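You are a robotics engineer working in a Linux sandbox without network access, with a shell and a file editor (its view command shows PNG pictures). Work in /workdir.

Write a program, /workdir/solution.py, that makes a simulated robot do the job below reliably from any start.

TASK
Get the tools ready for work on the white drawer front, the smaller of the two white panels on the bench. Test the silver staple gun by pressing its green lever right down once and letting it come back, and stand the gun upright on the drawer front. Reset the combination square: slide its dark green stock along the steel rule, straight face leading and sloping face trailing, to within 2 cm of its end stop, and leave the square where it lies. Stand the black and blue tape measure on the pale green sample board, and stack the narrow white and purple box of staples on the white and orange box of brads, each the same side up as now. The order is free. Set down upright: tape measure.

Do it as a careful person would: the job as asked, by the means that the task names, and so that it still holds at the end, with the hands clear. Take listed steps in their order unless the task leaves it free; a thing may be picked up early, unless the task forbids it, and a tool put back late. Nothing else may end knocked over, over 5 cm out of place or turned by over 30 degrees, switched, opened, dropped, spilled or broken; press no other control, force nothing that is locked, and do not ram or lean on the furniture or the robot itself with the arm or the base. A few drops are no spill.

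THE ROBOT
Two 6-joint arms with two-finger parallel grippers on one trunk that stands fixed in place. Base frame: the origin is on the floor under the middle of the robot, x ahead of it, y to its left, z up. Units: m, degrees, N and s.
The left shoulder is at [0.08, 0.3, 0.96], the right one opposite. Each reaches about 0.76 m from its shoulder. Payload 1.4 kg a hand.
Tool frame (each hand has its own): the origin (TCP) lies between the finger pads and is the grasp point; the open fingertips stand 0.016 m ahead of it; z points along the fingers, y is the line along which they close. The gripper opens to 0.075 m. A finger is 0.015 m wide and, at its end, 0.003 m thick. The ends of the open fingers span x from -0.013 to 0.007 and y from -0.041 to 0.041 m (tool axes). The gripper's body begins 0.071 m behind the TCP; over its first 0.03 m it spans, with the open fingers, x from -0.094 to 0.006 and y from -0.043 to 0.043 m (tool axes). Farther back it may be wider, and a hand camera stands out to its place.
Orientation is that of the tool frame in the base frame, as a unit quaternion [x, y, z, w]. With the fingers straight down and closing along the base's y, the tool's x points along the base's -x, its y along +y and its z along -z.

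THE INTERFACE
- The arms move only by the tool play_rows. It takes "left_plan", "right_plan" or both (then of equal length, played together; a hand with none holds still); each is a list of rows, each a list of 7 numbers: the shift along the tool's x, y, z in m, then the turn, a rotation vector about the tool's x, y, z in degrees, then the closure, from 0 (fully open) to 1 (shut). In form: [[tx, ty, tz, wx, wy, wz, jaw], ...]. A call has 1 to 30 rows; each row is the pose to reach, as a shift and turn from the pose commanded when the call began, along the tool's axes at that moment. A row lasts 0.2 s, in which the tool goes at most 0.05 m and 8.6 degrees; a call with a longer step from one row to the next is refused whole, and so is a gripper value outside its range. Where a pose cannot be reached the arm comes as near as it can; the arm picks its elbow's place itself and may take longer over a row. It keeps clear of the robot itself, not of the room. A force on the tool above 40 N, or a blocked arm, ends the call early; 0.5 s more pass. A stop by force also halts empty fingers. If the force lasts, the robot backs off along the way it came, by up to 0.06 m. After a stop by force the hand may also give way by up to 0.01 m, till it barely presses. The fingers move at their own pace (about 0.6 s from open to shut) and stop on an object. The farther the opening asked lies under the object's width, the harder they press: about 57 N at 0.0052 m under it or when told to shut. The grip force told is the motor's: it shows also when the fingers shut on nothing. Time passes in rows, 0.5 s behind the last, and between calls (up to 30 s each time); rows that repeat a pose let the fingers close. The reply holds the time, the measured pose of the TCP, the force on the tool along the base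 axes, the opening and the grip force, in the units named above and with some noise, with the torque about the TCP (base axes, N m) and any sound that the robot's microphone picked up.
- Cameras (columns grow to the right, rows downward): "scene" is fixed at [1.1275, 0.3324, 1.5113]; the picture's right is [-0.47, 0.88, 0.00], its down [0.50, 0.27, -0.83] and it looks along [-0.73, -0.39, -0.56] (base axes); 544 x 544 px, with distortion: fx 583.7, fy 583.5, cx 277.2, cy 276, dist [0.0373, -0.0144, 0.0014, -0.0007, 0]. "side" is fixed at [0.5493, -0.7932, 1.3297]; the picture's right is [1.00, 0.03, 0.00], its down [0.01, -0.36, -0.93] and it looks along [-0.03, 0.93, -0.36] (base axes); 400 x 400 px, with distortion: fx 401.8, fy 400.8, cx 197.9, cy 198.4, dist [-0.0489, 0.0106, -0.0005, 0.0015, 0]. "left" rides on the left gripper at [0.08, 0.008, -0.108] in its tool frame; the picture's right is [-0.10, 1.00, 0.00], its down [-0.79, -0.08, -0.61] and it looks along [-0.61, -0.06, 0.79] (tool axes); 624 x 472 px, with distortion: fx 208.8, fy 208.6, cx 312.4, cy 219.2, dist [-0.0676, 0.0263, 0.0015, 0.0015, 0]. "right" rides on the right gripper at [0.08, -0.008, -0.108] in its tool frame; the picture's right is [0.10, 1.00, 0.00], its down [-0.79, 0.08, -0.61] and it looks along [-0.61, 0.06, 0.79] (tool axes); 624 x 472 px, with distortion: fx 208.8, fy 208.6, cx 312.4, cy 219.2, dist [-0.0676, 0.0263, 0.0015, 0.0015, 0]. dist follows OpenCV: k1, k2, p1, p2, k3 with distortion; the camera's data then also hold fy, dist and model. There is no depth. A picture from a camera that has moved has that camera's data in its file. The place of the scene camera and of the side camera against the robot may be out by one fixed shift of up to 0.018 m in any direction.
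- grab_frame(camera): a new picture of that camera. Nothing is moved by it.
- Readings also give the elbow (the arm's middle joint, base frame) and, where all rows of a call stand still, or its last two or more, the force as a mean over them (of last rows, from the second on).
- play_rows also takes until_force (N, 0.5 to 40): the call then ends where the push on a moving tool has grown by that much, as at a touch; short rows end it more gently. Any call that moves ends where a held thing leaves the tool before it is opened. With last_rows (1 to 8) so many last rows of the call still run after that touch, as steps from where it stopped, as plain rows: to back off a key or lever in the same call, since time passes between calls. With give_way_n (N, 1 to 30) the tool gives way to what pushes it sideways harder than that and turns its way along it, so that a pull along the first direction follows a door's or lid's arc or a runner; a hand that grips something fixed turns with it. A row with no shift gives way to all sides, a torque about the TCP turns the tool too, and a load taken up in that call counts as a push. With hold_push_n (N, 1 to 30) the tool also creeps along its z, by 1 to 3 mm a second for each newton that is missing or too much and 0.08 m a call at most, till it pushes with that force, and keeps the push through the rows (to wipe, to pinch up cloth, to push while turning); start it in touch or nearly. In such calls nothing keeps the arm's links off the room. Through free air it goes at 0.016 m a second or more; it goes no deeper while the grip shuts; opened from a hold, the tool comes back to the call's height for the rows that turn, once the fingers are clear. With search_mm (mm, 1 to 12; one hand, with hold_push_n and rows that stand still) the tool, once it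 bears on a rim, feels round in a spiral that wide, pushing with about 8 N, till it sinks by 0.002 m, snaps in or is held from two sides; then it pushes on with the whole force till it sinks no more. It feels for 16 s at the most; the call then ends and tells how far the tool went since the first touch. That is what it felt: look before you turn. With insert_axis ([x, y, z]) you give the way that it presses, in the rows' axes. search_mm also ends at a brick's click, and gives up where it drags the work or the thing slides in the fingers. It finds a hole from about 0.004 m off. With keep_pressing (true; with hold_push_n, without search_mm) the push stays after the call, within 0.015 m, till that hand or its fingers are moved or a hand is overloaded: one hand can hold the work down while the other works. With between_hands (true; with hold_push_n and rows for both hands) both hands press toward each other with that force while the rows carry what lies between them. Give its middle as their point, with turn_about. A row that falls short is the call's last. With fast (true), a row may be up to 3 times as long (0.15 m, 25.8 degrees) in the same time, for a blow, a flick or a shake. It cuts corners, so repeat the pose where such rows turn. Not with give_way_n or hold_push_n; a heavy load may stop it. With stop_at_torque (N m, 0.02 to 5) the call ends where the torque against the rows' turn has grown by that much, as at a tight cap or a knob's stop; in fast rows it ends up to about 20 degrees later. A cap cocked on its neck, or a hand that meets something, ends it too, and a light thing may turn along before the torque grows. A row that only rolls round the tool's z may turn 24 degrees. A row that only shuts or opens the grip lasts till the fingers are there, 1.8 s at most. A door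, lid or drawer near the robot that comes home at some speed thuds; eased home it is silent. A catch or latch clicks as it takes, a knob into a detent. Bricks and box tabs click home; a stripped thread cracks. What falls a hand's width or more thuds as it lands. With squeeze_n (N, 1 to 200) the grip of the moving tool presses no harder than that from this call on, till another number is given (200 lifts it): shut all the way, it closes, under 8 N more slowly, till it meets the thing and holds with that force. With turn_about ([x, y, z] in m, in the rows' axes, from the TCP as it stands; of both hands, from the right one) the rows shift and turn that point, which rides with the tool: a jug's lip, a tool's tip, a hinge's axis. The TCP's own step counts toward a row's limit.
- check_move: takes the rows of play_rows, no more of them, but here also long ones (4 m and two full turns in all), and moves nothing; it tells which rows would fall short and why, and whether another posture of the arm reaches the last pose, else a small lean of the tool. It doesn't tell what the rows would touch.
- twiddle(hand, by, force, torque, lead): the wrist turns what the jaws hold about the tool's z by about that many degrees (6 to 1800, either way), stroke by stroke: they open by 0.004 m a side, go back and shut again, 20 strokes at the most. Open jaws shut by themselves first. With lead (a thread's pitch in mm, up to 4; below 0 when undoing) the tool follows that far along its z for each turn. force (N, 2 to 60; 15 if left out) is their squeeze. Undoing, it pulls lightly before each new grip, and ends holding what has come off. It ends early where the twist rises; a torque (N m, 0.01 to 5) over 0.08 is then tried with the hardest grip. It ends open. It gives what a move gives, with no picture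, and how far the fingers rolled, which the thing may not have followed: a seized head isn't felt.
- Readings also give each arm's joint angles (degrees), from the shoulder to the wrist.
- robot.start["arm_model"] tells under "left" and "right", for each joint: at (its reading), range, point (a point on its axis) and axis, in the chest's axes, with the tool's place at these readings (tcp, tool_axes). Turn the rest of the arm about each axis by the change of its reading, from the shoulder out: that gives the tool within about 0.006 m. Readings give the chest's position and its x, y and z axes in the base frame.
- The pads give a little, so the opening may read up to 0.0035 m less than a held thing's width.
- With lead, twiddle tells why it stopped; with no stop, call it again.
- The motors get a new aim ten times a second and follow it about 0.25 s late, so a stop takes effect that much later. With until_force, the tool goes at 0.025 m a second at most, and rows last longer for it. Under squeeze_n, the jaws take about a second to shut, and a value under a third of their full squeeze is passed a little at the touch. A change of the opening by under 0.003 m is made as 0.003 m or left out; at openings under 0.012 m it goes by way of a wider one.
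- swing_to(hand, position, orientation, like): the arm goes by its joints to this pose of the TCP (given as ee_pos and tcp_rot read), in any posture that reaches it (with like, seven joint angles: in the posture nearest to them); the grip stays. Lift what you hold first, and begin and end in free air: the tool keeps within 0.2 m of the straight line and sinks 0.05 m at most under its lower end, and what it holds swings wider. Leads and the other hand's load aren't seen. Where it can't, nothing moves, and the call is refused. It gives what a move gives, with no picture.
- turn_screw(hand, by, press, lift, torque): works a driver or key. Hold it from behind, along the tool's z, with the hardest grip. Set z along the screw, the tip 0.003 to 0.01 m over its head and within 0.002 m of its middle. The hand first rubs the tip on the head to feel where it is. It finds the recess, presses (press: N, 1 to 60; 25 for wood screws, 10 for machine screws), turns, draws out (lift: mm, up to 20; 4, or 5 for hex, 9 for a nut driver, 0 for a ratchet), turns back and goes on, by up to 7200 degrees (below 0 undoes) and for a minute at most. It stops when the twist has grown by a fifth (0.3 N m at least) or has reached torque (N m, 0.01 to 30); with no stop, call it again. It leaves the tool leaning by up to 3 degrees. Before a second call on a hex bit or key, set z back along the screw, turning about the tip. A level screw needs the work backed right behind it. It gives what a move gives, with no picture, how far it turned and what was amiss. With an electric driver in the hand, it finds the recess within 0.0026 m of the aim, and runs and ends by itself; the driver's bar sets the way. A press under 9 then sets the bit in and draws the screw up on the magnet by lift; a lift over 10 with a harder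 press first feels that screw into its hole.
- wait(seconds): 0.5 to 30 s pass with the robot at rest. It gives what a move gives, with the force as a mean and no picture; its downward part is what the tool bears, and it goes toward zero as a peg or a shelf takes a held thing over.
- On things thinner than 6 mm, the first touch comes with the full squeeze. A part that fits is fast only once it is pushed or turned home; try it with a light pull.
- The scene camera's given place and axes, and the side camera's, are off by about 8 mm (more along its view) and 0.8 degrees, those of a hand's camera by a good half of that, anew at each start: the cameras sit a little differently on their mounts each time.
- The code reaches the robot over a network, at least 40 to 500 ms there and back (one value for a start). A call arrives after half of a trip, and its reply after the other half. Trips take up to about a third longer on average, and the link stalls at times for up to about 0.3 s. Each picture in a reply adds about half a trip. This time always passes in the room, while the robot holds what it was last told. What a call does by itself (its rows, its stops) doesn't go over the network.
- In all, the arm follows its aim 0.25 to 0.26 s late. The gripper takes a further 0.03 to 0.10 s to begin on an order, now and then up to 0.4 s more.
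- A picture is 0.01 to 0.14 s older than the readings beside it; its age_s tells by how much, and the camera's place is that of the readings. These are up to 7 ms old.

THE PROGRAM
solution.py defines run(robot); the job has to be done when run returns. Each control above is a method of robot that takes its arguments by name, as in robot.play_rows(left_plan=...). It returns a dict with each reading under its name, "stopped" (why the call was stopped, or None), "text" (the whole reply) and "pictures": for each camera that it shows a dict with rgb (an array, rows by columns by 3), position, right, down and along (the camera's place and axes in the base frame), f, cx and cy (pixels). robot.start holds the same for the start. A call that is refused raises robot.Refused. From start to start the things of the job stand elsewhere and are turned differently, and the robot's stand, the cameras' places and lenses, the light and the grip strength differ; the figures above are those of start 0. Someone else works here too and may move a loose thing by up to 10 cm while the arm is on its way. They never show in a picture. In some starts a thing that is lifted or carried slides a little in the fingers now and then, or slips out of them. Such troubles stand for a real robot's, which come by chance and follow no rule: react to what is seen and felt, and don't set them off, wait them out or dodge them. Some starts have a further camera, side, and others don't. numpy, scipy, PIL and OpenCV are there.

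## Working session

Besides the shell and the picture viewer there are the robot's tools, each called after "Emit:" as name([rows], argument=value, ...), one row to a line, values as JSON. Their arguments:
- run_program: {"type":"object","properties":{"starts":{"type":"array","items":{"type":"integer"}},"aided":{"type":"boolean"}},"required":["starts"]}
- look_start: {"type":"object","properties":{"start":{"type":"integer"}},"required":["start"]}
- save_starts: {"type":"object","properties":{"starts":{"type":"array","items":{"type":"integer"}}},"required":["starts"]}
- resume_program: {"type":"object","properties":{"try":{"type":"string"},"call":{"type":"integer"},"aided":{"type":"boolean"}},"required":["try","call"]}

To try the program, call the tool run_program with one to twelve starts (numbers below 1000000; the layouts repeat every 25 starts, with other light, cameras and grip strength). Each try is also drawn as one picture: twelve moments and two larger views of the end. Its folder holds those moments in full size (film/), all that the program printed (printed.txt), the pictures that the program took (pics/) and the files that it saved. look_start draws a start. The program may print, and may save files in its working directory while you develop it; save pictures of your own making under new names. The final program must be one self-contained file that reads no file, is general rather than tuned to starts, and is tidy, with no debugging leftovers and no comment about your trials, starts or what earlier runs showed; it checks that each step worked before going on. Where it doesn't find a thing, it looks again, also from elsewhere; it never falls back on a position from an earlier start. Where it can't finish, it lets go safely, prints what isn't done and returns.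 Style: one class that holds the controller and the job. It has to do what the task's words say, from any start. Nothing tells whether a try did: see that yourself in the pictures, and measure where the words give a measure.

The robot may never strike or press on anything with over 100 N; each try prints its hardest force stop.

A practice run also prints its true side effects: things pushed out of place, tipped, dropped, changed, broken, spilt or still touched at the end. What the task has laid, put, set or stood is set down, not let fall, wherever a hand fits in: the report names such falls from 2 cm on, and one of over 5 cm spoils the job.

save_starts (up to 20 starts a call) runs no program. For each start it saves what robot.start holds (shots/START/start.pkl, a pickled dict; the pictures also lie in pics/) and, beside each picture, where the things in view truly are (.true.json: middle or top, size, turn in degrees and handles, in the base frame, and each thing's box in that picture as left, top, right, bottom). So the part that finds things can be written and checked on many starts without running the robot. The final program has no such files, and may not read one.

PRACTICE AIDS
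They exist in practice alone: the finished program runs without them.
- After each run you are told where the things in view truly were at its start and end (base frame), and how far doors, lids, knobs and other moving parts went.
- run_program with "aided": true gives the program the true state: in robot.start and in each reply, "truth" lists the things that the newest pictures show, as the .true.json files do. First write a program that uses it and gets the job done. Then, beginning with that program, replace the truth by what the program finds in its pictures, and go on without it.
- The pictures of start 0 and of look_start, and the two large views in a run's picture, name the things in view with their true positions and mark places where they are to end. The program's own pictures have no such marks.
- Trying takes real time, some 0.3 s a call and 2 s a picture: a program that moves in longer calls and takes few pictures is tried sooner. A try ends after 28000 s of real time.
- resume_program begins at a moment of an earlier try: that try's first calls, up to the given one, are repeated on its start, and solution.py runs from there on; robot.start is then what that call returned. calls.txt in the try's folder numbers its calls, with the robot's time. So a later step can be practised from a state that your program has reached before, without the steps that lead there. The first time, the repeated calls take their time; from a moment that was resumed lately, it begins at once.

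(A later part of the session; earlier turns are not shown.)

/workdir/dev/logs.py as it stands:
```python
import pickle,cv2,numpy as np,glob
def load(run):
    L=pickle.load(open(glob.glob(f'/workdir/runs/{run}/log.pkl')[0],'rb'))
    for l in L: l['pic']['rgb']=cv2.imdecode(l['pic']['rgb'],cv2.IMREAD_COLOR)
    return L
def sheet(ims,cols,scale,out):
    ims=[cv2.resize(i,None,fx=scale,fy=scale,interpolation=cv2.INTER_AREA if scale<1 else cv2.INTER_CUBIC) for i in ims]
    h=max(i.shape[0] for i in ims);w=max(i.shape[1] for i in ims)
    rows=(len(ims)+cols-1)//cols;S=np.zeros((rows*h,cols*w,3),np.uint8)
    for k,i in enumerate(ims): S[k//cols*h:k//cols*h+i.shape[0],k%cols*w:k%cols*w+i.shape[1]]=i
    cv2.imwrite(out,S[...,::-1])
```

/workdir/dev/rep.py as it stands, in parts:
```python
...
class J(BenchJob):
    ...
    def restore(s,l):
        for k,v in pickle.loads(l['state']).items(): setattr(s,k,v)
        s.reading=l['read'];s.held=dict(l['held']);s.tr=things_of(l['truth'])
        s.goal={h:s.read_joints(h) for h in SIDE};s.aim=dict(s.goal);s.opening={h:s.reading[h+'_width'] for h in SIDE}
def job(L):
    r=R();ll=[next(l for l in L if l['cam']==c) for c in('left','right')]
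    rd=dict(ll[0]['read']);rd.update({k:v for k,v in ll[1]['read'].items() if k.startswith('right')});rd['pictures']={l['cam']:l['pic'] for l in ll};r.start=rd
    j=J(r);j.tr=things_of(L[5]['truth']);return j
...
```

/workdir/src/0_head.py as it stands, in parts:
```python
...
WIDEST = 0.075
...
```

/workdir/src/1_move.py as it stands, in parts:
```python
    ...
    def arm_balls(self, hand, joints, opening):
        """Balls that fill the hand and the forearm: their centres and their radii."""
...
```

```bash
cd /workdir; d=$(ls -d runs/* | tail -1); awk '/reset_square/{f=1} f' $d/notes.txt | grep -v "look#\|search" | cut -c1-170
```

```text
 354.3 reset_square
 368.4   move r z 15.8 F [ -0.  -0. -11.] err [-3.5 -2.6 -3.4] defl [ 0.1 -3.9 -1.8 -3.7  1.7  0.4] Fz 10.8 w 0.0 [0.559, 0.141, 0.888] 0.08 t [0.52, 0.13, 0.881]
 374.0 TEXT ['the left forearm leant on something, up to 5 N']
 377.2 TEXT ['the left forearm leant on something, up to 4 N']
 380.4 TEXT ['the left forearm leant on something, up to 5 N']
 388.2 TEXT ['the left forearm leant on something, up to 4 N']
 389.8 TEXT ['the left forearm leant on something, up to 7 N']
 389.8   move l z 32.3 F [-0.  -0.  -4.5] err [6.6 2.4 3.6] defl [ 0.9 -1.2 -1.6 -0.8  0.4  0.2] Fz 2.2 w 0.0749 [0.559, 0.14, 0.888] 0.0799 t [0.52, 0.13, 0.881]
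 389.8   shows 0.386
 391.7   move l z 28.8 F [ 0.   4.5 -4.5] err [1.2 0.9 0. ] defl [-1.5 -0.6 -2.2 -2.2 -2.3 -1.2] Fz 2.7 w 0.0749 [0.559, 0.141, 0.888] 0.0799 t [0.52, 0.13, 0.881]
 391.7   shows 0.384
 393.4   move l z 28.7 F [ 0.   5.5 -4.5] err [-0.9  0.1 -0.1] defl [-1.7 -1.2 -1.3 -3.  -4.2 -1.1] Fz 3.1 w 0.0749 [0.559, 0.15, 0.888] 0.0705 t [0.52, 0.13, 0.881]
 393.4   shows 0.379
 395.4   move l z 26.1 F [ 0.   5.5 -4.5] err [-7.8  2.7 -2.7] defl [-1.9 -0.7 -1.5 -1.  -3.8 -1.1] Fz 4.0 w 0.0749 [0.559, 0.173, 0.888] 0.0478 t [0.52, 0.13, 0.881]
 395.4   shows 0.381
 397.3   move l z 26.5 F [ 0.   5.5 -4.5] err [-9.   5.2 -2.3] defl [-1.8 -0.3 -2.1  0.2 -3.2 -1.1] Fz 4.1 w 0.0749 [0.559, 0.198, 0.888] 0.0228 t [0.52, 0.13, 0.881]
 397.3   shows 0.386
 399.3   move l z 26.6 F [ 0.   6.  -4.5] err [-8.9  6.4 -2.1] defl [-1.8 -0.6 -1.7 -0.1 -3.8 -0.7] Fz 2.5 w 0.0749 [0.559, 0.221, 0.888] -0.0 t [0.52, 0.13, 0.881]
 399.3   shows 0.431
 401.3   move l z 30.9 F [0. 0. 0.] err [-1.3  0.6  2.1] defl [-0.1  0.7 -1.1  1.3  0.2  0.3] Fz -1.0 w 0.0749 [0.56, 0.221, 0.888] 0.0 t [0.52, 0.13, 0.881]
 408.7   move r z 21.2 F [0. 0. 0.] err [-0.1 -2.4  2. ] defl [-0.2  0.4 -0.3  0.6  0.5 -0. ] Fz 0.3 w 0.0 [0.56, 0.221, 0.888] 0.0 t [0.52, 0.13, 0.881]
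 432.8 survey#28 (0,) 5s gun 0.95 sto 0.86 fro 1.00 sta 0.55 tap 0.88 boa 0.88 rul 0.86 {'brads'} gun [6.3 5. ] boa [6.1 3.5] fro [3.2 3.8] rul [5.1 3.6] tap [6.2 2.8] st
 456.6 survey#34 (14,) 5s gun 0.94 sto 0.87 fro 1.00 sta 0.73 tap 0.86 boa 1.00 rul 0.89 {'brads'} gun [6.9 5.6] boa [6.8 3.8] fro [3.9 4.9] rul [5.3 4.8] tap [7.  2.6] s
 478.0 survey#40 (-18,) 4s gun 0.95 sto 0.87 fro 1.00 sta 0.02 tap 0.83 boa 0.95 rul 0.88 {'brads', 'staples'} gun [7.5 5.9] boa [7.2 4.1] fro [4.2 4.7] rul [5.7 4.3] tap
```

```bash
cd /workdir; grep -c "leant" runs/02[3-6]*/notes.txt | grep -v ":0"; grep -h TEXT runs/02[3-6]*/notes.txt | grep -v "thud" | cut -c8-100 | sort | uniq -c; cd dev; python3 - <<'E'
from rep import *
L=load('026_start100');j=job(L)
idx=[i for i,l in enumerate(L) if l['tag'].startswith('reset_square')]
for i in idx[2:7]:
    j.restore(L[i]);c,r=j.arm_balls('right',j.goal['right'],0);c2,r2=j.arm_balls('left',j.goal['left'],WIDEST)
    D=np.linalg.norm(c[:,None]-c2,axis=-1)-r[:,None]-r2;a,b=np.unravel_index(D.argmin(),D.shape)
    print(i,round(1000*D.min()),a-len(c),b-len(c2),c[a]*1000,c2[b]*1000,'forearms',round(1000*D[-6:,-6:].min()),round(1000*D[:,-6:].min()),j.goal['left'],j.goal['right'])
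E
ls ../runs/026_start100/film
```

```text
runs/026_start100/notes.txt:5
      2 TEXT ['the left forearm leant on something, up to 4 N']
      2 TEXT ['the left forearm leant on something, up to 5 N']
      1 TEXT ['the left forearm leant on something, up to 7 N']
20 23 -27 -52 [519.9  16.5 986.7] [515.   53.4 999.3] forearms 72 72 [-26.3  53.7  32.4  82.4  21.5 -26.2] [30.2 53.8 46.2 56.3  4.1 26.9]
21 20 -19 -18 [495.4  16.3 978.6] [497.   51.8 997. ] forearms 66 66 [-25.6  53.3  40.2  76.6  21.  -26.2] [30.  53.9 46.1 56.3  5.  27.1]
22 16 -19 -18 [495.3  16.7 978.3] [499.   51.3 986.1] forearms 65 65 [-25.4  52.2  44.9  72.1  20.1 -25.9] [30.  53.8 46.3 56.1  5.3 27.2]
23 25 -19 -18 [495.3  16.6 978.3] [494.3  61.  980.9] forearms 71 71 [-24.7  50.3  49.1  70.7  20.7 -24.5] [30.  53.8 46.5 55.9  5.4 27.2]
24 36 -19 -18 [495.3  16.8 978.3] [492.4  72.6 982.1] forearms 84 84 [-23.4  47.9  53.5  68.3  19.5 -22.9] [30.  53.8 46.3 56.1  5.3 27.2]
00_0s.png
01_25s.png
02_47s.png
03_74s.png
04_100s.png
05_133s.png
06_164s.png
07_209s.png
08_261s.png
09_333s.png
10_392s.png
11_478s.png
```

```bash
cd /workdir && ls && wc -l src/* && cat build.sh && cat src/0_head.py
```

```text
backup
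build.sh
dev
pics
runs
shots
solution.py
src
src_aided
start0
view
  183 src/0_head.py
  283 src/1_move.py
  437 src/2_see.py
  398 src/3_job.py
    4 src/4_tail.py
  108 src/dev.py
 1413 total
#!/bin/sh
cd /workdir
if [ "$1" = final ]; then cat src/0_head.py src/1_move.py src/2_see.py src/3_job.py src/4_tail.py > solution.py
else cat src/0_head.py src/1_move.py src/2_see.py src/3_job.py src/dev.py > solution.py; fi
python3 -m pyflakes solution.py 2>/dev/null | head; wc solution.py
"""Gets the tools on the bench ready for work.

The robot tests the staple gun and stands it on the drawer front, stands the tape measure on the
sample board, stacks the staples on the brads and resets the combination square.

It sees by matching the outlines of the things to edges in its pictures.  One Kalman filter holds
where the things are and how the arms truly stand, so every picture also calibrates the arm.

Poses are 4 x 4 matrices in the base frame, lengths are in metres and angles in degrees.  A thing's
own frame has its origin in the middle of its underside and its x axis along its length.
"""
from contextlib import suppress
from itertools import product

import cv2
import numpy as np
from scipy.spatial import ConvexHull
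from scipy.spatial.transform import Rotation

X, Y, Z = np.eye(3)

# The arms.  Joints: base, shoulder, elbow, wrist pitch, wrist yaw, roll.
SIDE = {"left": 1, "right": -1}
LOWEST = np.array([-90, -60, 29, -86.5, -85, -116])
HIGHEST = np.array([90, 116, 168, 86.5, 85, 116])
STIFFNESS = np.radians([80, 80, 80, 10, 10, 10])  # N m per degree
FRICTION = np.array([0.15, 0.65, 0.45, 0.3, 0.25, 0.2])  # dead band of each joint
DITHER = np.array([0.35, 1.1, -0.95, 0.6, 0.45, 0.45])
STRAIN = 9.5  # a joint that gives way farther than this counts as blocked
PARKED = np.array([0.0, -5, 80, 84, 0, 0])
LOOKOUTS = np.array([[15, 8, 58, 84, 0, 0], [22, 25, 54, 84, 0, 0], [30, 30, 38, 84, 0, 0]])
LEANS = np.array(sorted(np.arange(-30.0, 75), key=lambda lean: abs(lean - 0.1)))
WIDEST = 0.075
FINGERTIP = 0.016
# Edges of a finger as its camera sees them: x, distance from the pad's face and z, in millimetres.
FINGER_EDGES = [((-13.1, 0, 2.4), (-39, 0, -37.6)), ((7.7, 2.7, 8.4), (7.7, 7.2, -15.6)),
                ((7.7, 10.7, -23.6), (7.7, 20, -45.6)), ((7.7, 0.5, 12.1), (7.7, 2.1, 12.1))]

# The things.
BENCH = 0.88
WEIGHT = {"gun": 8.0, "tape": 2.5, "staples": 2.0}
LEVER_HEIGHT, LEVER_PIVOT, LEVER_TRAVEL = 0.093, -0.040, 18.0
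GUN_BALANCE = -0.010
END_STOP = 0.08  # of the stock, from the middle of the rule
THICKNESS = {"lever": 0.0225, "gun": 0.009, "tape": 0.032, "staples": 0.040}
# Ways to take a thing across its width: height of the fingertips, opening, and how awkward it is.
GRIPS = {"tape": [(0.020, 0.070, 0), (0.030, 0.070, 0.5), (0.020, 0.054, 1), (0.030, 0.054, 1.5)],
         "staples": [(0.005, 0.070, 0), (0.009, 0.070, 0.5), (0.005, 0.057, 1), (0.009, 0.057, 1.5)]}
# Height at which a thing rests on another.
TOPS = {"board": 0.012, "front": 0.011, "brads": 0.030}
# Boxes that hold each thing, as x, y and z ranges in millimetres.
SOLIDS = {
    "gun": [(-85, 85, -14, 14, 0, 42), (-85, -43, -13, 13, 42, 100), (-43, 86, -11, 11, 88, 98)],
    "staples": [(-50, 50, -20, 20, 0, 25)],
    "brads": [(-42.5, 42.5, -27.5, 27.5, 0, 30)],
    "tape": [(-36, 34, -17, 17, 0, 48), (-29, 29, -16, 16, 48, 59), (-20, 20, -16, 16, 59, 67)],
    "stock": [(-30, 28, -12, 12, 0, 10), (-40, 20, 12, 50, 0, 22), (-40, -10, 50, 100, 0, 15)],
    "front": [(-225, 225, -75, 75, 0, 19)],
    "board": [(-110, 110, -65, 65, 0, 12)],
    "rule": [(-150, 150, -12, 12, 0, 3)],
}
# Weights of log red, green and blue that set a colour off from what lies around it.
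TONES = {"white": (-0.5, 0, 1), "bright": (0.3, 0.3, 0.4), "mint": (-1, 1, 0), "green": (-0.6, 1, -0.4),
         "dark": (-0.25, -0.15, 0), "purple": (-0.4, -0.8, 0.5), "orange": (0.8, -0.5, -0.8),
         "black": (-0.12, -0.09, -0.03)}
# Convex patches of one colour by which each thing is known, as corners in millimetres.
PATCHES = {
    "gun": [("green", [*product((-39, 85), (-11, 11), (91.5, 94.5)),
                       *product((-39, 85), (-10, 10), (89.3, 96.7)),
                       *product((-39, 85), (-7, 7), (88, 98))])],
    "brads": [("bright", [*product((-42.5, 42.5), (-27.5, 27.5), (29.9, 30))]),
              ("orange", [*product((-42.5, 42.5), (15, 27.5), (29.9, 30))]),
              ("dark", [*product((-19.5, 19.5), (-1.5, 12), (29.9, 30))])],
    "staples": [("white", [*product((-50, 50), (-19.7, 20), (24.9, 25))]),
                ("purple", [*product((-50, 50), (10.5, 20), (24.9, 25))])],
    "tape": [("dark", [(33 * np.cos(angle), y, 33.5 + 33.5 * np.sin(angle)) for y in (-16, 16)
                       for angle in np.linspace(0, np.pi, 13)] + [*product((-33, 33), (-16, 16), [0])])],
    "stock": [("dark", [(x, y, z) for x, y in ((-40, 12), (38, 12), (-22, 68), (-40, 68)) for z in (0, 15)]),
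              ("dark", [(x, y, z) for x, y in ((-40, 68), (-22, 68), (-26, 100), (-40, 100)) for z in (0, 15)]),
              ("dark", [*product((-30, 28), (-12, 12), (3, 10))])],
    "front": [("white", [*product((-225.2, 225.2), (-75.3, 75.3), (18.9, 19))])],
    "board": [("mint", [*product((-100, 100), (-55, 55), (11.9, 12))])],
    "rule": [("white", [*product((-150, 150), (-12, 12), (2.9, 3))])],
    "head": [("dark", [*product((-85, -43), (-13, 13), (42, 100))])],
}
TWO_ENDED = ("gun", "tape", "front", "board", "rule")  # these look much the same from either end
LANDMARKS = ("gun", "staples", "stock", "front")  # one picture is enough to know these

# The filter's state has six numbers for each of these: a shift and a turn, or the joints' offsets.
SLOT = {name: slice(6 * index, 6 * index + 6) for index, name in enumerate(
    [*SOLIDS, *SIDE, "left joints", "right joints"])}
UNKNOWN = {"thing": [0.02, 0.02, 0.0003, 0.1, 0.1, 8], "arm": [0.005, 0.005, 0.005, 0.5, 0.5, 0.1],
           "joints": [1.4] * 6, "mount": [0.005, 0.005, 0.005, 0.2, 0.2, 0.2]}
NUDGE = np.array([0.005, 0.005, 0.0003, 0.1, 0.1, 4])  # how far a thing may be off after it was handled
DRIFT = {"thing": [0.0003, 0.0003, 0, 0, 0, 0.15], "arm": [0.0008, 0.0008, 0.0008, 0.05, 0.05, 0],
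         "joints": [0.05, 0.05, 0.05, 0.15, 0.15, 0.12]}


def shift(vector):
    """Pose that only moves by the vector (or poses for several vectors)."""
    vector = np.asarray(vector, float)
    pose = np.tile(np.eye(4), vector.shape[:-1] + (1, 1))
    pose[..., :3, 3] = vector
    return pose


def turn(axis, degrees=1.0):
    """Pose that only turns about the axis (or poses for several angles)."""
    vector = np.asarray(degrees, float)[..., None] * axis
    pose = np.tile(np.eye(4), vector.shape[:-1] + (1, 1))
    matrices = Rotation.from_rotvec(vector.reshape(-1, 3), degrees=True).as_matrix()
    pose[..., :3, :3] = matrices.reshape(vector.shape[:-1] + (3, 3))
    return pose


def displace(pose, change):
    """The pose shifted by the first three numbers and turned on the spot by the last three."""
    moved = turn(change[..., 3:]) @ pose
    moved[..., :3, 3] = pose[..., :3, 3] + change[..., :3]
    return moved


def apply(pose, points):
    origin = pose[..., None, :3, 3] if pose.ndim > 2 else pose[:3, 3]
    return np.asarray(points) @ np.swapaxes(pose[..., :3, :3], -1, -2) + origin


def rotation_vector(pose):
    return Rotation.from_matrix(pose[..., :3, :3]).as_rotvec(degrees=True)


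def heading(pose):
    return np.degrees(np.arctan2(pose[..., 1, 0], pose[..., 0, 0]))


def wrap(degrees, period=360):
    return (degrees + period / 2) % period - period / 2


def tool_pose(position, pointing, closing):
    """Pose of a hand from the way its fingers point and the line along which they close."""
    z = np.asarray(pointing, float) / np.linalg.norm(pointing)
    y = closing - z * (z @ closing)
    y /= np.linalg.norm(y)
    pose = shift(position)
    pose[:3, :3] = np.stack([np.cross(y, z), y, z], 1)
    return pose


def blend(start, end, parts):
    """Poses at the given parts of the straight way from one pose to another."""
    parts = np.asarray(parts, float)
    poses = start @ turn(rotation_vector(np.linalg.inv(start) @ end), parts)
    poses[..., :3, 3] = start[:3, 3] + parts[..., None] * (end[:3, 3] - start[:3, 3])
    return poses


class BenchJob:
    """The controller of the two arms, their eyes, and the job."""

    def __init__(self, robot):
        self.robot = robot
        self.reading = robot.start
        self.stand = {hand: self.shoulder(hand) for hand in SIDE}  # true place of the shoulder
        self.offset = {hand: np.zeros(6) for hand in SIDE}  # true joint angles less the read ones
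        self.given_mount = {hand: np.linalg.inv(self.read_pose(hand))
                            @ self.given_camera(robot.start["pictures"][hand]) for hand in SIDE}
        self.mount = dict(self.given_mount)  # true place of a camera on its hand
        self.aim = {hand: self.read_joints(hand) for hand in SIDE}  # what the motors were told
        self.goal = dict(self.aim)  # where the joints should be
        self.slack = {hand: np.zeros(6) for hand in SIDE}
        self.sag = {hand: np.zeros(6) for hand in SIDE}
        self.push = {hand: np.zeros(6) for hand in SIDE}  # force and torque the hand exerts
        self.opening = {hand: WIDEST for hand in SIDE}
        self.held = {}  # for a hand: the thing's name, its pose in the hand, and how to give it back
        self.things = {}  # last known poses
        self.lost = set(SOLIDS)
        self.edges = {name: self.edges_of(name) for name in PATCHES}
        self.spread = np.zeros((6 * len(SLOT), 6 * len(SLOT)))
        self.random = np.random.default_rng(0)
        self.thuds = 0
        self.gun_tested = False
        self.forget()
```

```bash
cd /workdir && cat src/1_move.py
```

```text
    # ---------------------------------------------------------------- kinematics

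    @staticmethod
    def shoulder(hand):
        return shift([0.06, 0.3 * SIDE[hand], 0.96])

    @staticmethod
    def links(joints):
        """Frames of the elbow, the wrist and the tool, seen from the shoulder."""
        q = np.moveaxis(np.asarray(joints, float), -1, 0)
        elbow = turn(Z, q[0]) @ shift(0.02 * X) @ turn(Y, q[1]) @ shift(0.264 * Z)
        wrist = elbow @ turn(Y, q[2] - 90) @ shift([0.245, 0, 0.06])
        tool = (wrist @ turn(Y, q[3]) @ shift(0.074 * X) @ turn(Z, q[4]) @ turn(Y, 90)
                @ turn(Z, q[5]) @ shift([0.044, 0, 0.1663]))
        return elbow, wrist, tool

    @staticmethod
    def angles(tool):
        """Joint angles for a tool seen from the shoulder; out of reach, the elbow is too straight."""
        x, y, z, tip = np.moveaxis(tool[..., :3, :], -1, 0)
        wrist = tip - 0.1663 * z - 0.044 * x
        base = np.arctan2(wrist[..., 1], wrist[..., 0])
        cos, sin = np.cos(base), np.sin(base)
        pitch = np.arctan2(-z[..., 2], z[..., 0] * cos + z[..., 1] * sin)
        yaw = np.arcsin(np.clip(z[..., 1] * cos - z[..., 0] * sin, -1, 1))
        out = np.hypot(wrist[..., 0], wrist[..., 1]) - 0.02 - 0.074 * np.cos(pitch)
        up = wrist[..., 2] + 0.074 * np.sin(pitch)
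        span, upper, lower = np.hypot(out, up), 0.264, np.hypot(0.245, 0.06)
        rise = np.arccos(np.clip((upper**2 + span**2 - lower**2) / (2 * upper * span), -1, 1))
        bend = np.arccos(np.clip((upper**2 + lower**2 - span**2) / (2 * upper * lower), -1, 1))
        shoulder = np.pi / 2 - np.arctan2(up, out) - rise
        elbow = np.pi - bend + np.arctan2(0.06, 0.245)
        top = np.stack([np.sin(pitch) * cos, np.sin(pitch) * sin, np.cos(pitch)], -1)
        roll = np.arctan2((y * top).sum(-1), -(x * top).sum(-1))
        joints = [base, shoulder, elbow, pitch - shoulder - elbow + np.pi / 2, yaw, roll]
        return np.degrees(np.stack(joints, -1))

    def forward(self, hand, joints):
        """True pose of the tool at these joint readings."""
        return self.stand[hand] @ self.links(joints + self.offset[hand])[-1]

    def inverse(self, hand, pose):
        """Joint readings at which the tool truly has this pose."""
        return self.angles(np.linalg.inv(self.stand[hand]) @ pose) - self.offset[hand]

    @staticmethod
    def room(joints):
        """Degrees left to the nearest joint limit; below zero the posture can't be taken."""
        return np.minimum(joints - LOWEST, HIGHEST - joints).min(-1)

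    def jacobian(self, hand, joints):
        """Shift (m) and turn (rad) of the tool for a radian of each joint, as rows."""
        here = self.forward(hand, joints)
        moved = self.forward(hand, joints + 0.01 * np.eye(6))
        return np.hstack([(moved[:, :3, 3] - here[:3, 3]) / np.radians(0.01),
                          rotation_vector(moved @ np.linalg.inv(here)) / 0.01])

    def read_pose(self, hand):
        pose = shift(self.reading[hand + "_ee_pos"])
        pose[:3, :3] = Rotation.from_quat(self.reading[hand + "_tcp_rot"]).as_matrix()
        return pose

    def read_joints(self, hand):
        return self.angles(np.linalg.inv(self.shoulder(hand)) @ self.read_pose(hand))

    def true_pose(self, hand):
        return self.forward(hand, self.read_joints(hand))

    def reach(self, hand, poses, margin=0.5):
        """Joint angles for poses, leaning the hand outward where it must, and by how much."""
        poses = np.reshape(poses, (-1, 1, 4, 4))
        out = poses[:, 0, :3, 3] - self.stand[hand][:3, 3]
        across = np.cross(out, Z) / np.hypot(out[:, :1], out[:, 1:2])
        leaning = turn(across[:, None], np.tile(LEANS, (len(poses), 1))) @ poses
        leaning[..., :3, 3] = poses[..., :3, 3]
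        joints = self.inverse(hand, leaning)
        possible = self.room(joints * [1, 1, 1, 1, 1, 0]) > margin
        first = possible.argmax(1)
        return joints[np.arange(len(poses)), first], np.where(possible.any(1), abs(LEANS[first]), np.inf)

    def joints_for(self, hand, pose):
        """Joint readings at which the hand truly is at the pose, or leans as little as it can."""
        (joints,), (lean,) = self.reach(hand, pose)
        if lean == np.inf:
            raise RuntimeError(f"the {hand} hand can't reach {pose[:3, 3].round(2)}")
        return joints.clip(LOWEST + 0.5, HIGHEST - 0.5)

    # ---------------------------------------------------------------- keeping clear

    def arm_balls(self, hand, joints, opening):
        """Balls that fill the hand and the forearm: their centres and their radii."""
        half = opening / 2
        balls = []
        for z, back, thick in ((13, 0, 4), (2, -8, 8), (-10, -16, 12), (-25, -29, 17),
                               (-42, -46, 23), (-60, -80, 28)):
            radius = min(thick / 2, 6)
            for x in np.linspace(min(back + radius, 6 - radius), 6 - radius, 2 - back // 25):
                for y in {radius, thick - radius}:
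                    balls += [(x, side * (y + 1000 * half), z, radius) for side in (-1, 1)]
        wide = max(43, 1000 * half + 28) - 10
        balls += [(x, y, z, 10) for x in (-84, -58, -30, -4) for z in (-80, -94)
                  for y in np.linspace(-wide, wide, 4)]
        balls += [(-44, 0, z, 34) for z in (-125, -150, -180)]
        balls += [(x, 0, -122, 12) for x in (0, 22, 44, 66)] + [(88, 8 * SIDE[hand], -118, 19)]
        balls = np.array(balls) / 1000
        elbow, wrist, tool = (self.stand[hand] @ link for link in self.links(joints + self.offset[hand]))
        parts = np.linspace(0, 1, 6)[:, None]
        forearm = wrist[..., None, :3, 3] * (1 - parts) + elbow[..., None, :3, 3] * parts
        centres = apply(tool, balls[:, :3])
        return np.concatenate([centres, forearm], -2), np.r_[balls[:, 3], [0.042] * len(parts)]

    def gap_to_things(self, centres, radii, ignore=()):
        """Least distance of a set of balls (or of each of several sets) from the things."""
        gap = centres[..., 2] - BENCH if "bench" not in ignore else np.ones(centres.shape[:-1])
        for name, pose in self.things.items():
            if name in ignore:
                continue
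            local = (centres - pose[:3, 3]) @ pose[:3, :3]
            for solid in np.array(SOLIDS[name]) / 1000:
                outside = np.maximum(solid[::2] - local, local - solid[1::2]).clip(0)
                gap = np.minimum(gap, np.sqrt((outside**2).sum(-1)))
        return (gap - radii).min(-1)

    def clearance(self, hand, joints, opening, ignore=()):
        """Least distance of the arm from the things and from the other arm, for each posture."""
        centres, radii = self.arm_balls(hand, joints, opening)
        partner = "left" if hand == "right" else "right"
        others, sizes = self.arm_balls(partner, self.goal[partner], self.opening[partner])
        apart = np.linalg.norm(centres[..., ::3, None, :] - others[::3], axis=-1)
        apart = (apart - radii[::3, None] - sizes[::3]).min((-1, -2))
        return np.minimum(self.gap_to_things(centres, radii, ignore), apart - 0.02)

    # ---------------------------------------------------------------- moving

    def send(self, hand, aims):
        """Plays joint aims as rows; raises where the arm was stopped."""
        aims = np.clip(aims, LOWEST - [0, 0, 6, 0.7, 0, 0], HIGHEST + 0.7)
        poses = [self.links(self.aim[hand])[-1]]
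        for pose in self.links(aims)[-1]:
            step = np.linalg.inv(poses[-1]) @ pose
            parts = int(max(np.linalg.norm(step[:3, 3]) / 0.048, np.linalg.norm(rotation_vector(step)) / 8.3)) + 1
            poses.extend(blend(poses[-1], pose, np.arange(1, parts + 1) / parts))
        jaw = float(np.clip(1 - self.opening[hand] / WIDEST, 0, 1))
        while len(poses) > 1:
            steps = np.linalg.inv(poses[0]) @ np.array(poses[1:31])
            turns = rotation_vector(steps)
            count = np.cumprod(np.linalg.norm(turns, axis=1) < 160).sum()
            rows = np.c_[steps[:, :3, 3], turns, np.full(len(steps), jaw)][:count]
            self.reading = self.robot.play_rows(**{hand + "_plan": rows.tolist()})
            self.thuds += "heard: thud" in self.reading["text"]
            poses = poses[count:]
            if self.reading["stopped"]:
                self.halt(self.reading["stopped"])
        self.aim[hand] = aims[-1]

    def halt(self, reason):
        """Takes the arms' present postures as their aims and breaks off the step."""
        for hand in SIDE:
            self.aim[hand] = self.goal[hand] = self.read_joints(hand)
            self.slack[hand], self.sag[hand], self.push[hand] = np.zeros((3, 6))
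            position, orientation, like = (list(self.reading[f"{hand}_{key}"])
                                           for key in ("ee_pos", "tcp_rot", "joint angles"))
            with suppress(self.robot.Refused):
                self.reading = self.robot.swing_to(hand=hand, position=position, orientation=orientation, like=like)
        raise RuntimeError(reason)

    def give(self, hand, joints, push):
        """How far the soft joints give way when the hand exerts a force and torque."""
        return self.jacobian(hand, joints) @ push / STIFFNESS if np.any(push) else np.zeros(6)

    def aims_along(self, hand, path, speed, push=None, count=None):
        """Joint aims that follow a path smoothly and make up for the joints' friction and give.

        The force and torque that the hand exerts change evenly to `push` on the way.
        """
        path = np.vstack([self.goal[hand], path])
        poses = self.forward(hand, path)
        steps = np.linalg.inv(poses[:-1]) @ poses[1:]
        lengths = np.maximum(np.linalg.norm(steps[:, :3, 3], axis=1),
                             0.005 * np.abs(np.diff(path, axis=0)).max(1))
        way = np.r_[0, np.cumsum(lengths + 1e-9)]
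        start = self.push[hand]
        push = start if push is None else np.asarray(push, float)
        count = count or 2 + int(max(way[-1] / (0.2 * speed), np.linalg.norm((push - start)[:3]) / 2))
        aims = []
        for time in np.arange(1, count + 1) / count:
            part = time - 0.09 * np.sin(2 * np.pi * time)
            joints = np.array([np.interp(part * way[-1], way, column) for column in path.T])
            self.slack[hand] = np.clip(self.slack[hand] + 3 * (joints - self.goal[hand]),
                                       -FRICTION, FRICTION)
            self.goal[hand] = joints
            aims.append(joints + self.slack[hand] + self.sag[hand]
                        + self.give(hand, joints, start + part * (push - start)))
        self.push[hand] = push
        return aims

    def drive(self, hand, path, speed, push=None):
        aims = self.aims_along(hand, path, speed, push)
        self.send(hand, aims + aims[-1:])
        if np.abs(self.read_joints(hand) - self.goal[hand]).max() > 6:
            self.halt(f"the {hand} arm fell short")

    def line(self, hand, poses):
        """Joint path that takes the tool along straight lines through true poses."""
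        last = self.forward(hand, self.goal[hand])
        path = []
        for pose in np.reshape(poses, (-1, 4, 4)):
            path += [self.joints_for(hand, part) for part in blend(last, pose, np.arange(1, 7) / 6)]
            last = pose
        return path

    def glide(self, hand, poses, speed=0.06, push=None):
        self.drive(hand, self.line(hand, poses), speed, push)

    def miss(self, hand):
        """Where the tool is, seen from where it should be."""
        return (self.true_pose(hand) - self.forward(hand, self.goal[hand]))[:3, 3]

    def shake(self, hand):
        """Swings the joints out of their dead band; returns how far off the tool comes to rest."""
        goal = self.goal[hand]
        middle = goal + self.sag[hand] + self.give(hand, goal, self.push[hand])
        swings = np.repeat([1, -0.85, 0.7, -0.55, 0.4, -0.2, 0], 2)[:-1]
        self.slack[hand] = np.zeros(6)
        self.send(hand, middle + swings[:, None] * DITHER)
        return np.linalg.norm(self.miss(hand))

    def settle(self, hand, within=0.002):
        """Brings the tool to rest where it should be, but doesn't push against what is in its way."""
        if np.linalg.norm(self.miss(hand)) < within:
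            return
        before, sag = self.shake(hand), self.sag[hand]
        if within < before < 0.012:
            self.sag[hand] = sag + self.goal[hand] - self.read_joints(hand)
            if self.shake(hand) > max(0.7 * before, within):
                self.sag[hand] = sag

    def grip(self, hand, opening):
        """Opens or shuts the fingers on the spot and returns how far apart they come to rest."""
        self.opening[hand] = opening
        self.send(hand, [self.aim[hand]] * 4)
        return self.reading[hand + "_width"]

    def travel(self, hand, joints):
        """Takes an empty hand to a posture by the shortest way that keeps clear of everything."""
        def above(posture, back, up):
            pose = self.forward(hand, posture)
            return self.joints_for(hand, shift(up * Z) @ pose @ shift(-back * Z))

        def detours(posture):
            found = [[]]
            for back, up in ((0, 0.04), (0.04, 0.02), (0, 0.09), (0.05, 0.09), (0, 0.15)):
                try:
                    found.append([above(posture, back, up)])
                except RuntimeError:
                    pass
            return found

        start = self.goal[hand]
        opening = max(self.opening[hand], self.reading[hand + "_width"])
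        ends = self.clearance(hand, np.array([start, joints]), opening)
        folded = np.r_[(start[0] + joints[0]) / 2, -10, 85, 60, 0, (start[5] + joints[5]) / 2]
        routes = [np.array([start] + first + middle + last + [joints]) for first in detours(start)
                  for last in detours(joints) for middle in ([], [folded])]
        routes.sort(key=lambda route: np.abs(np.diff(route, axis=0)).max(1).sum())
        best, least = None, -1.0
        for route in routes:
            path = np.vstack([np.linspace(a, b, int(np.abs(b - a).max() / 3) + 2)
                              for a, b in zip(route, route[1:])])
            tips = self.forward(hand, path)[:, :3, 3]
            wanted = np.minimum(0.03, np.minimum(
                *(end + 0.25 * np.linalg.norm(tips - tip, axis=1) - 0.002
                  for end, tip in zip(ends, tips[[0, -1]]))))
            spare = (self.clearance(hand, path, opening) - wanted).min()
            if spare > least:
                best, least = path, spare
            if spare > 0:
                break
        if least < -0.015:
            raise RuntimeError(f"the {hand} hand finds no free way")
        self.sag[hand] = np.zeros(6)
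        self.drive(hand, best, 0.14)
```

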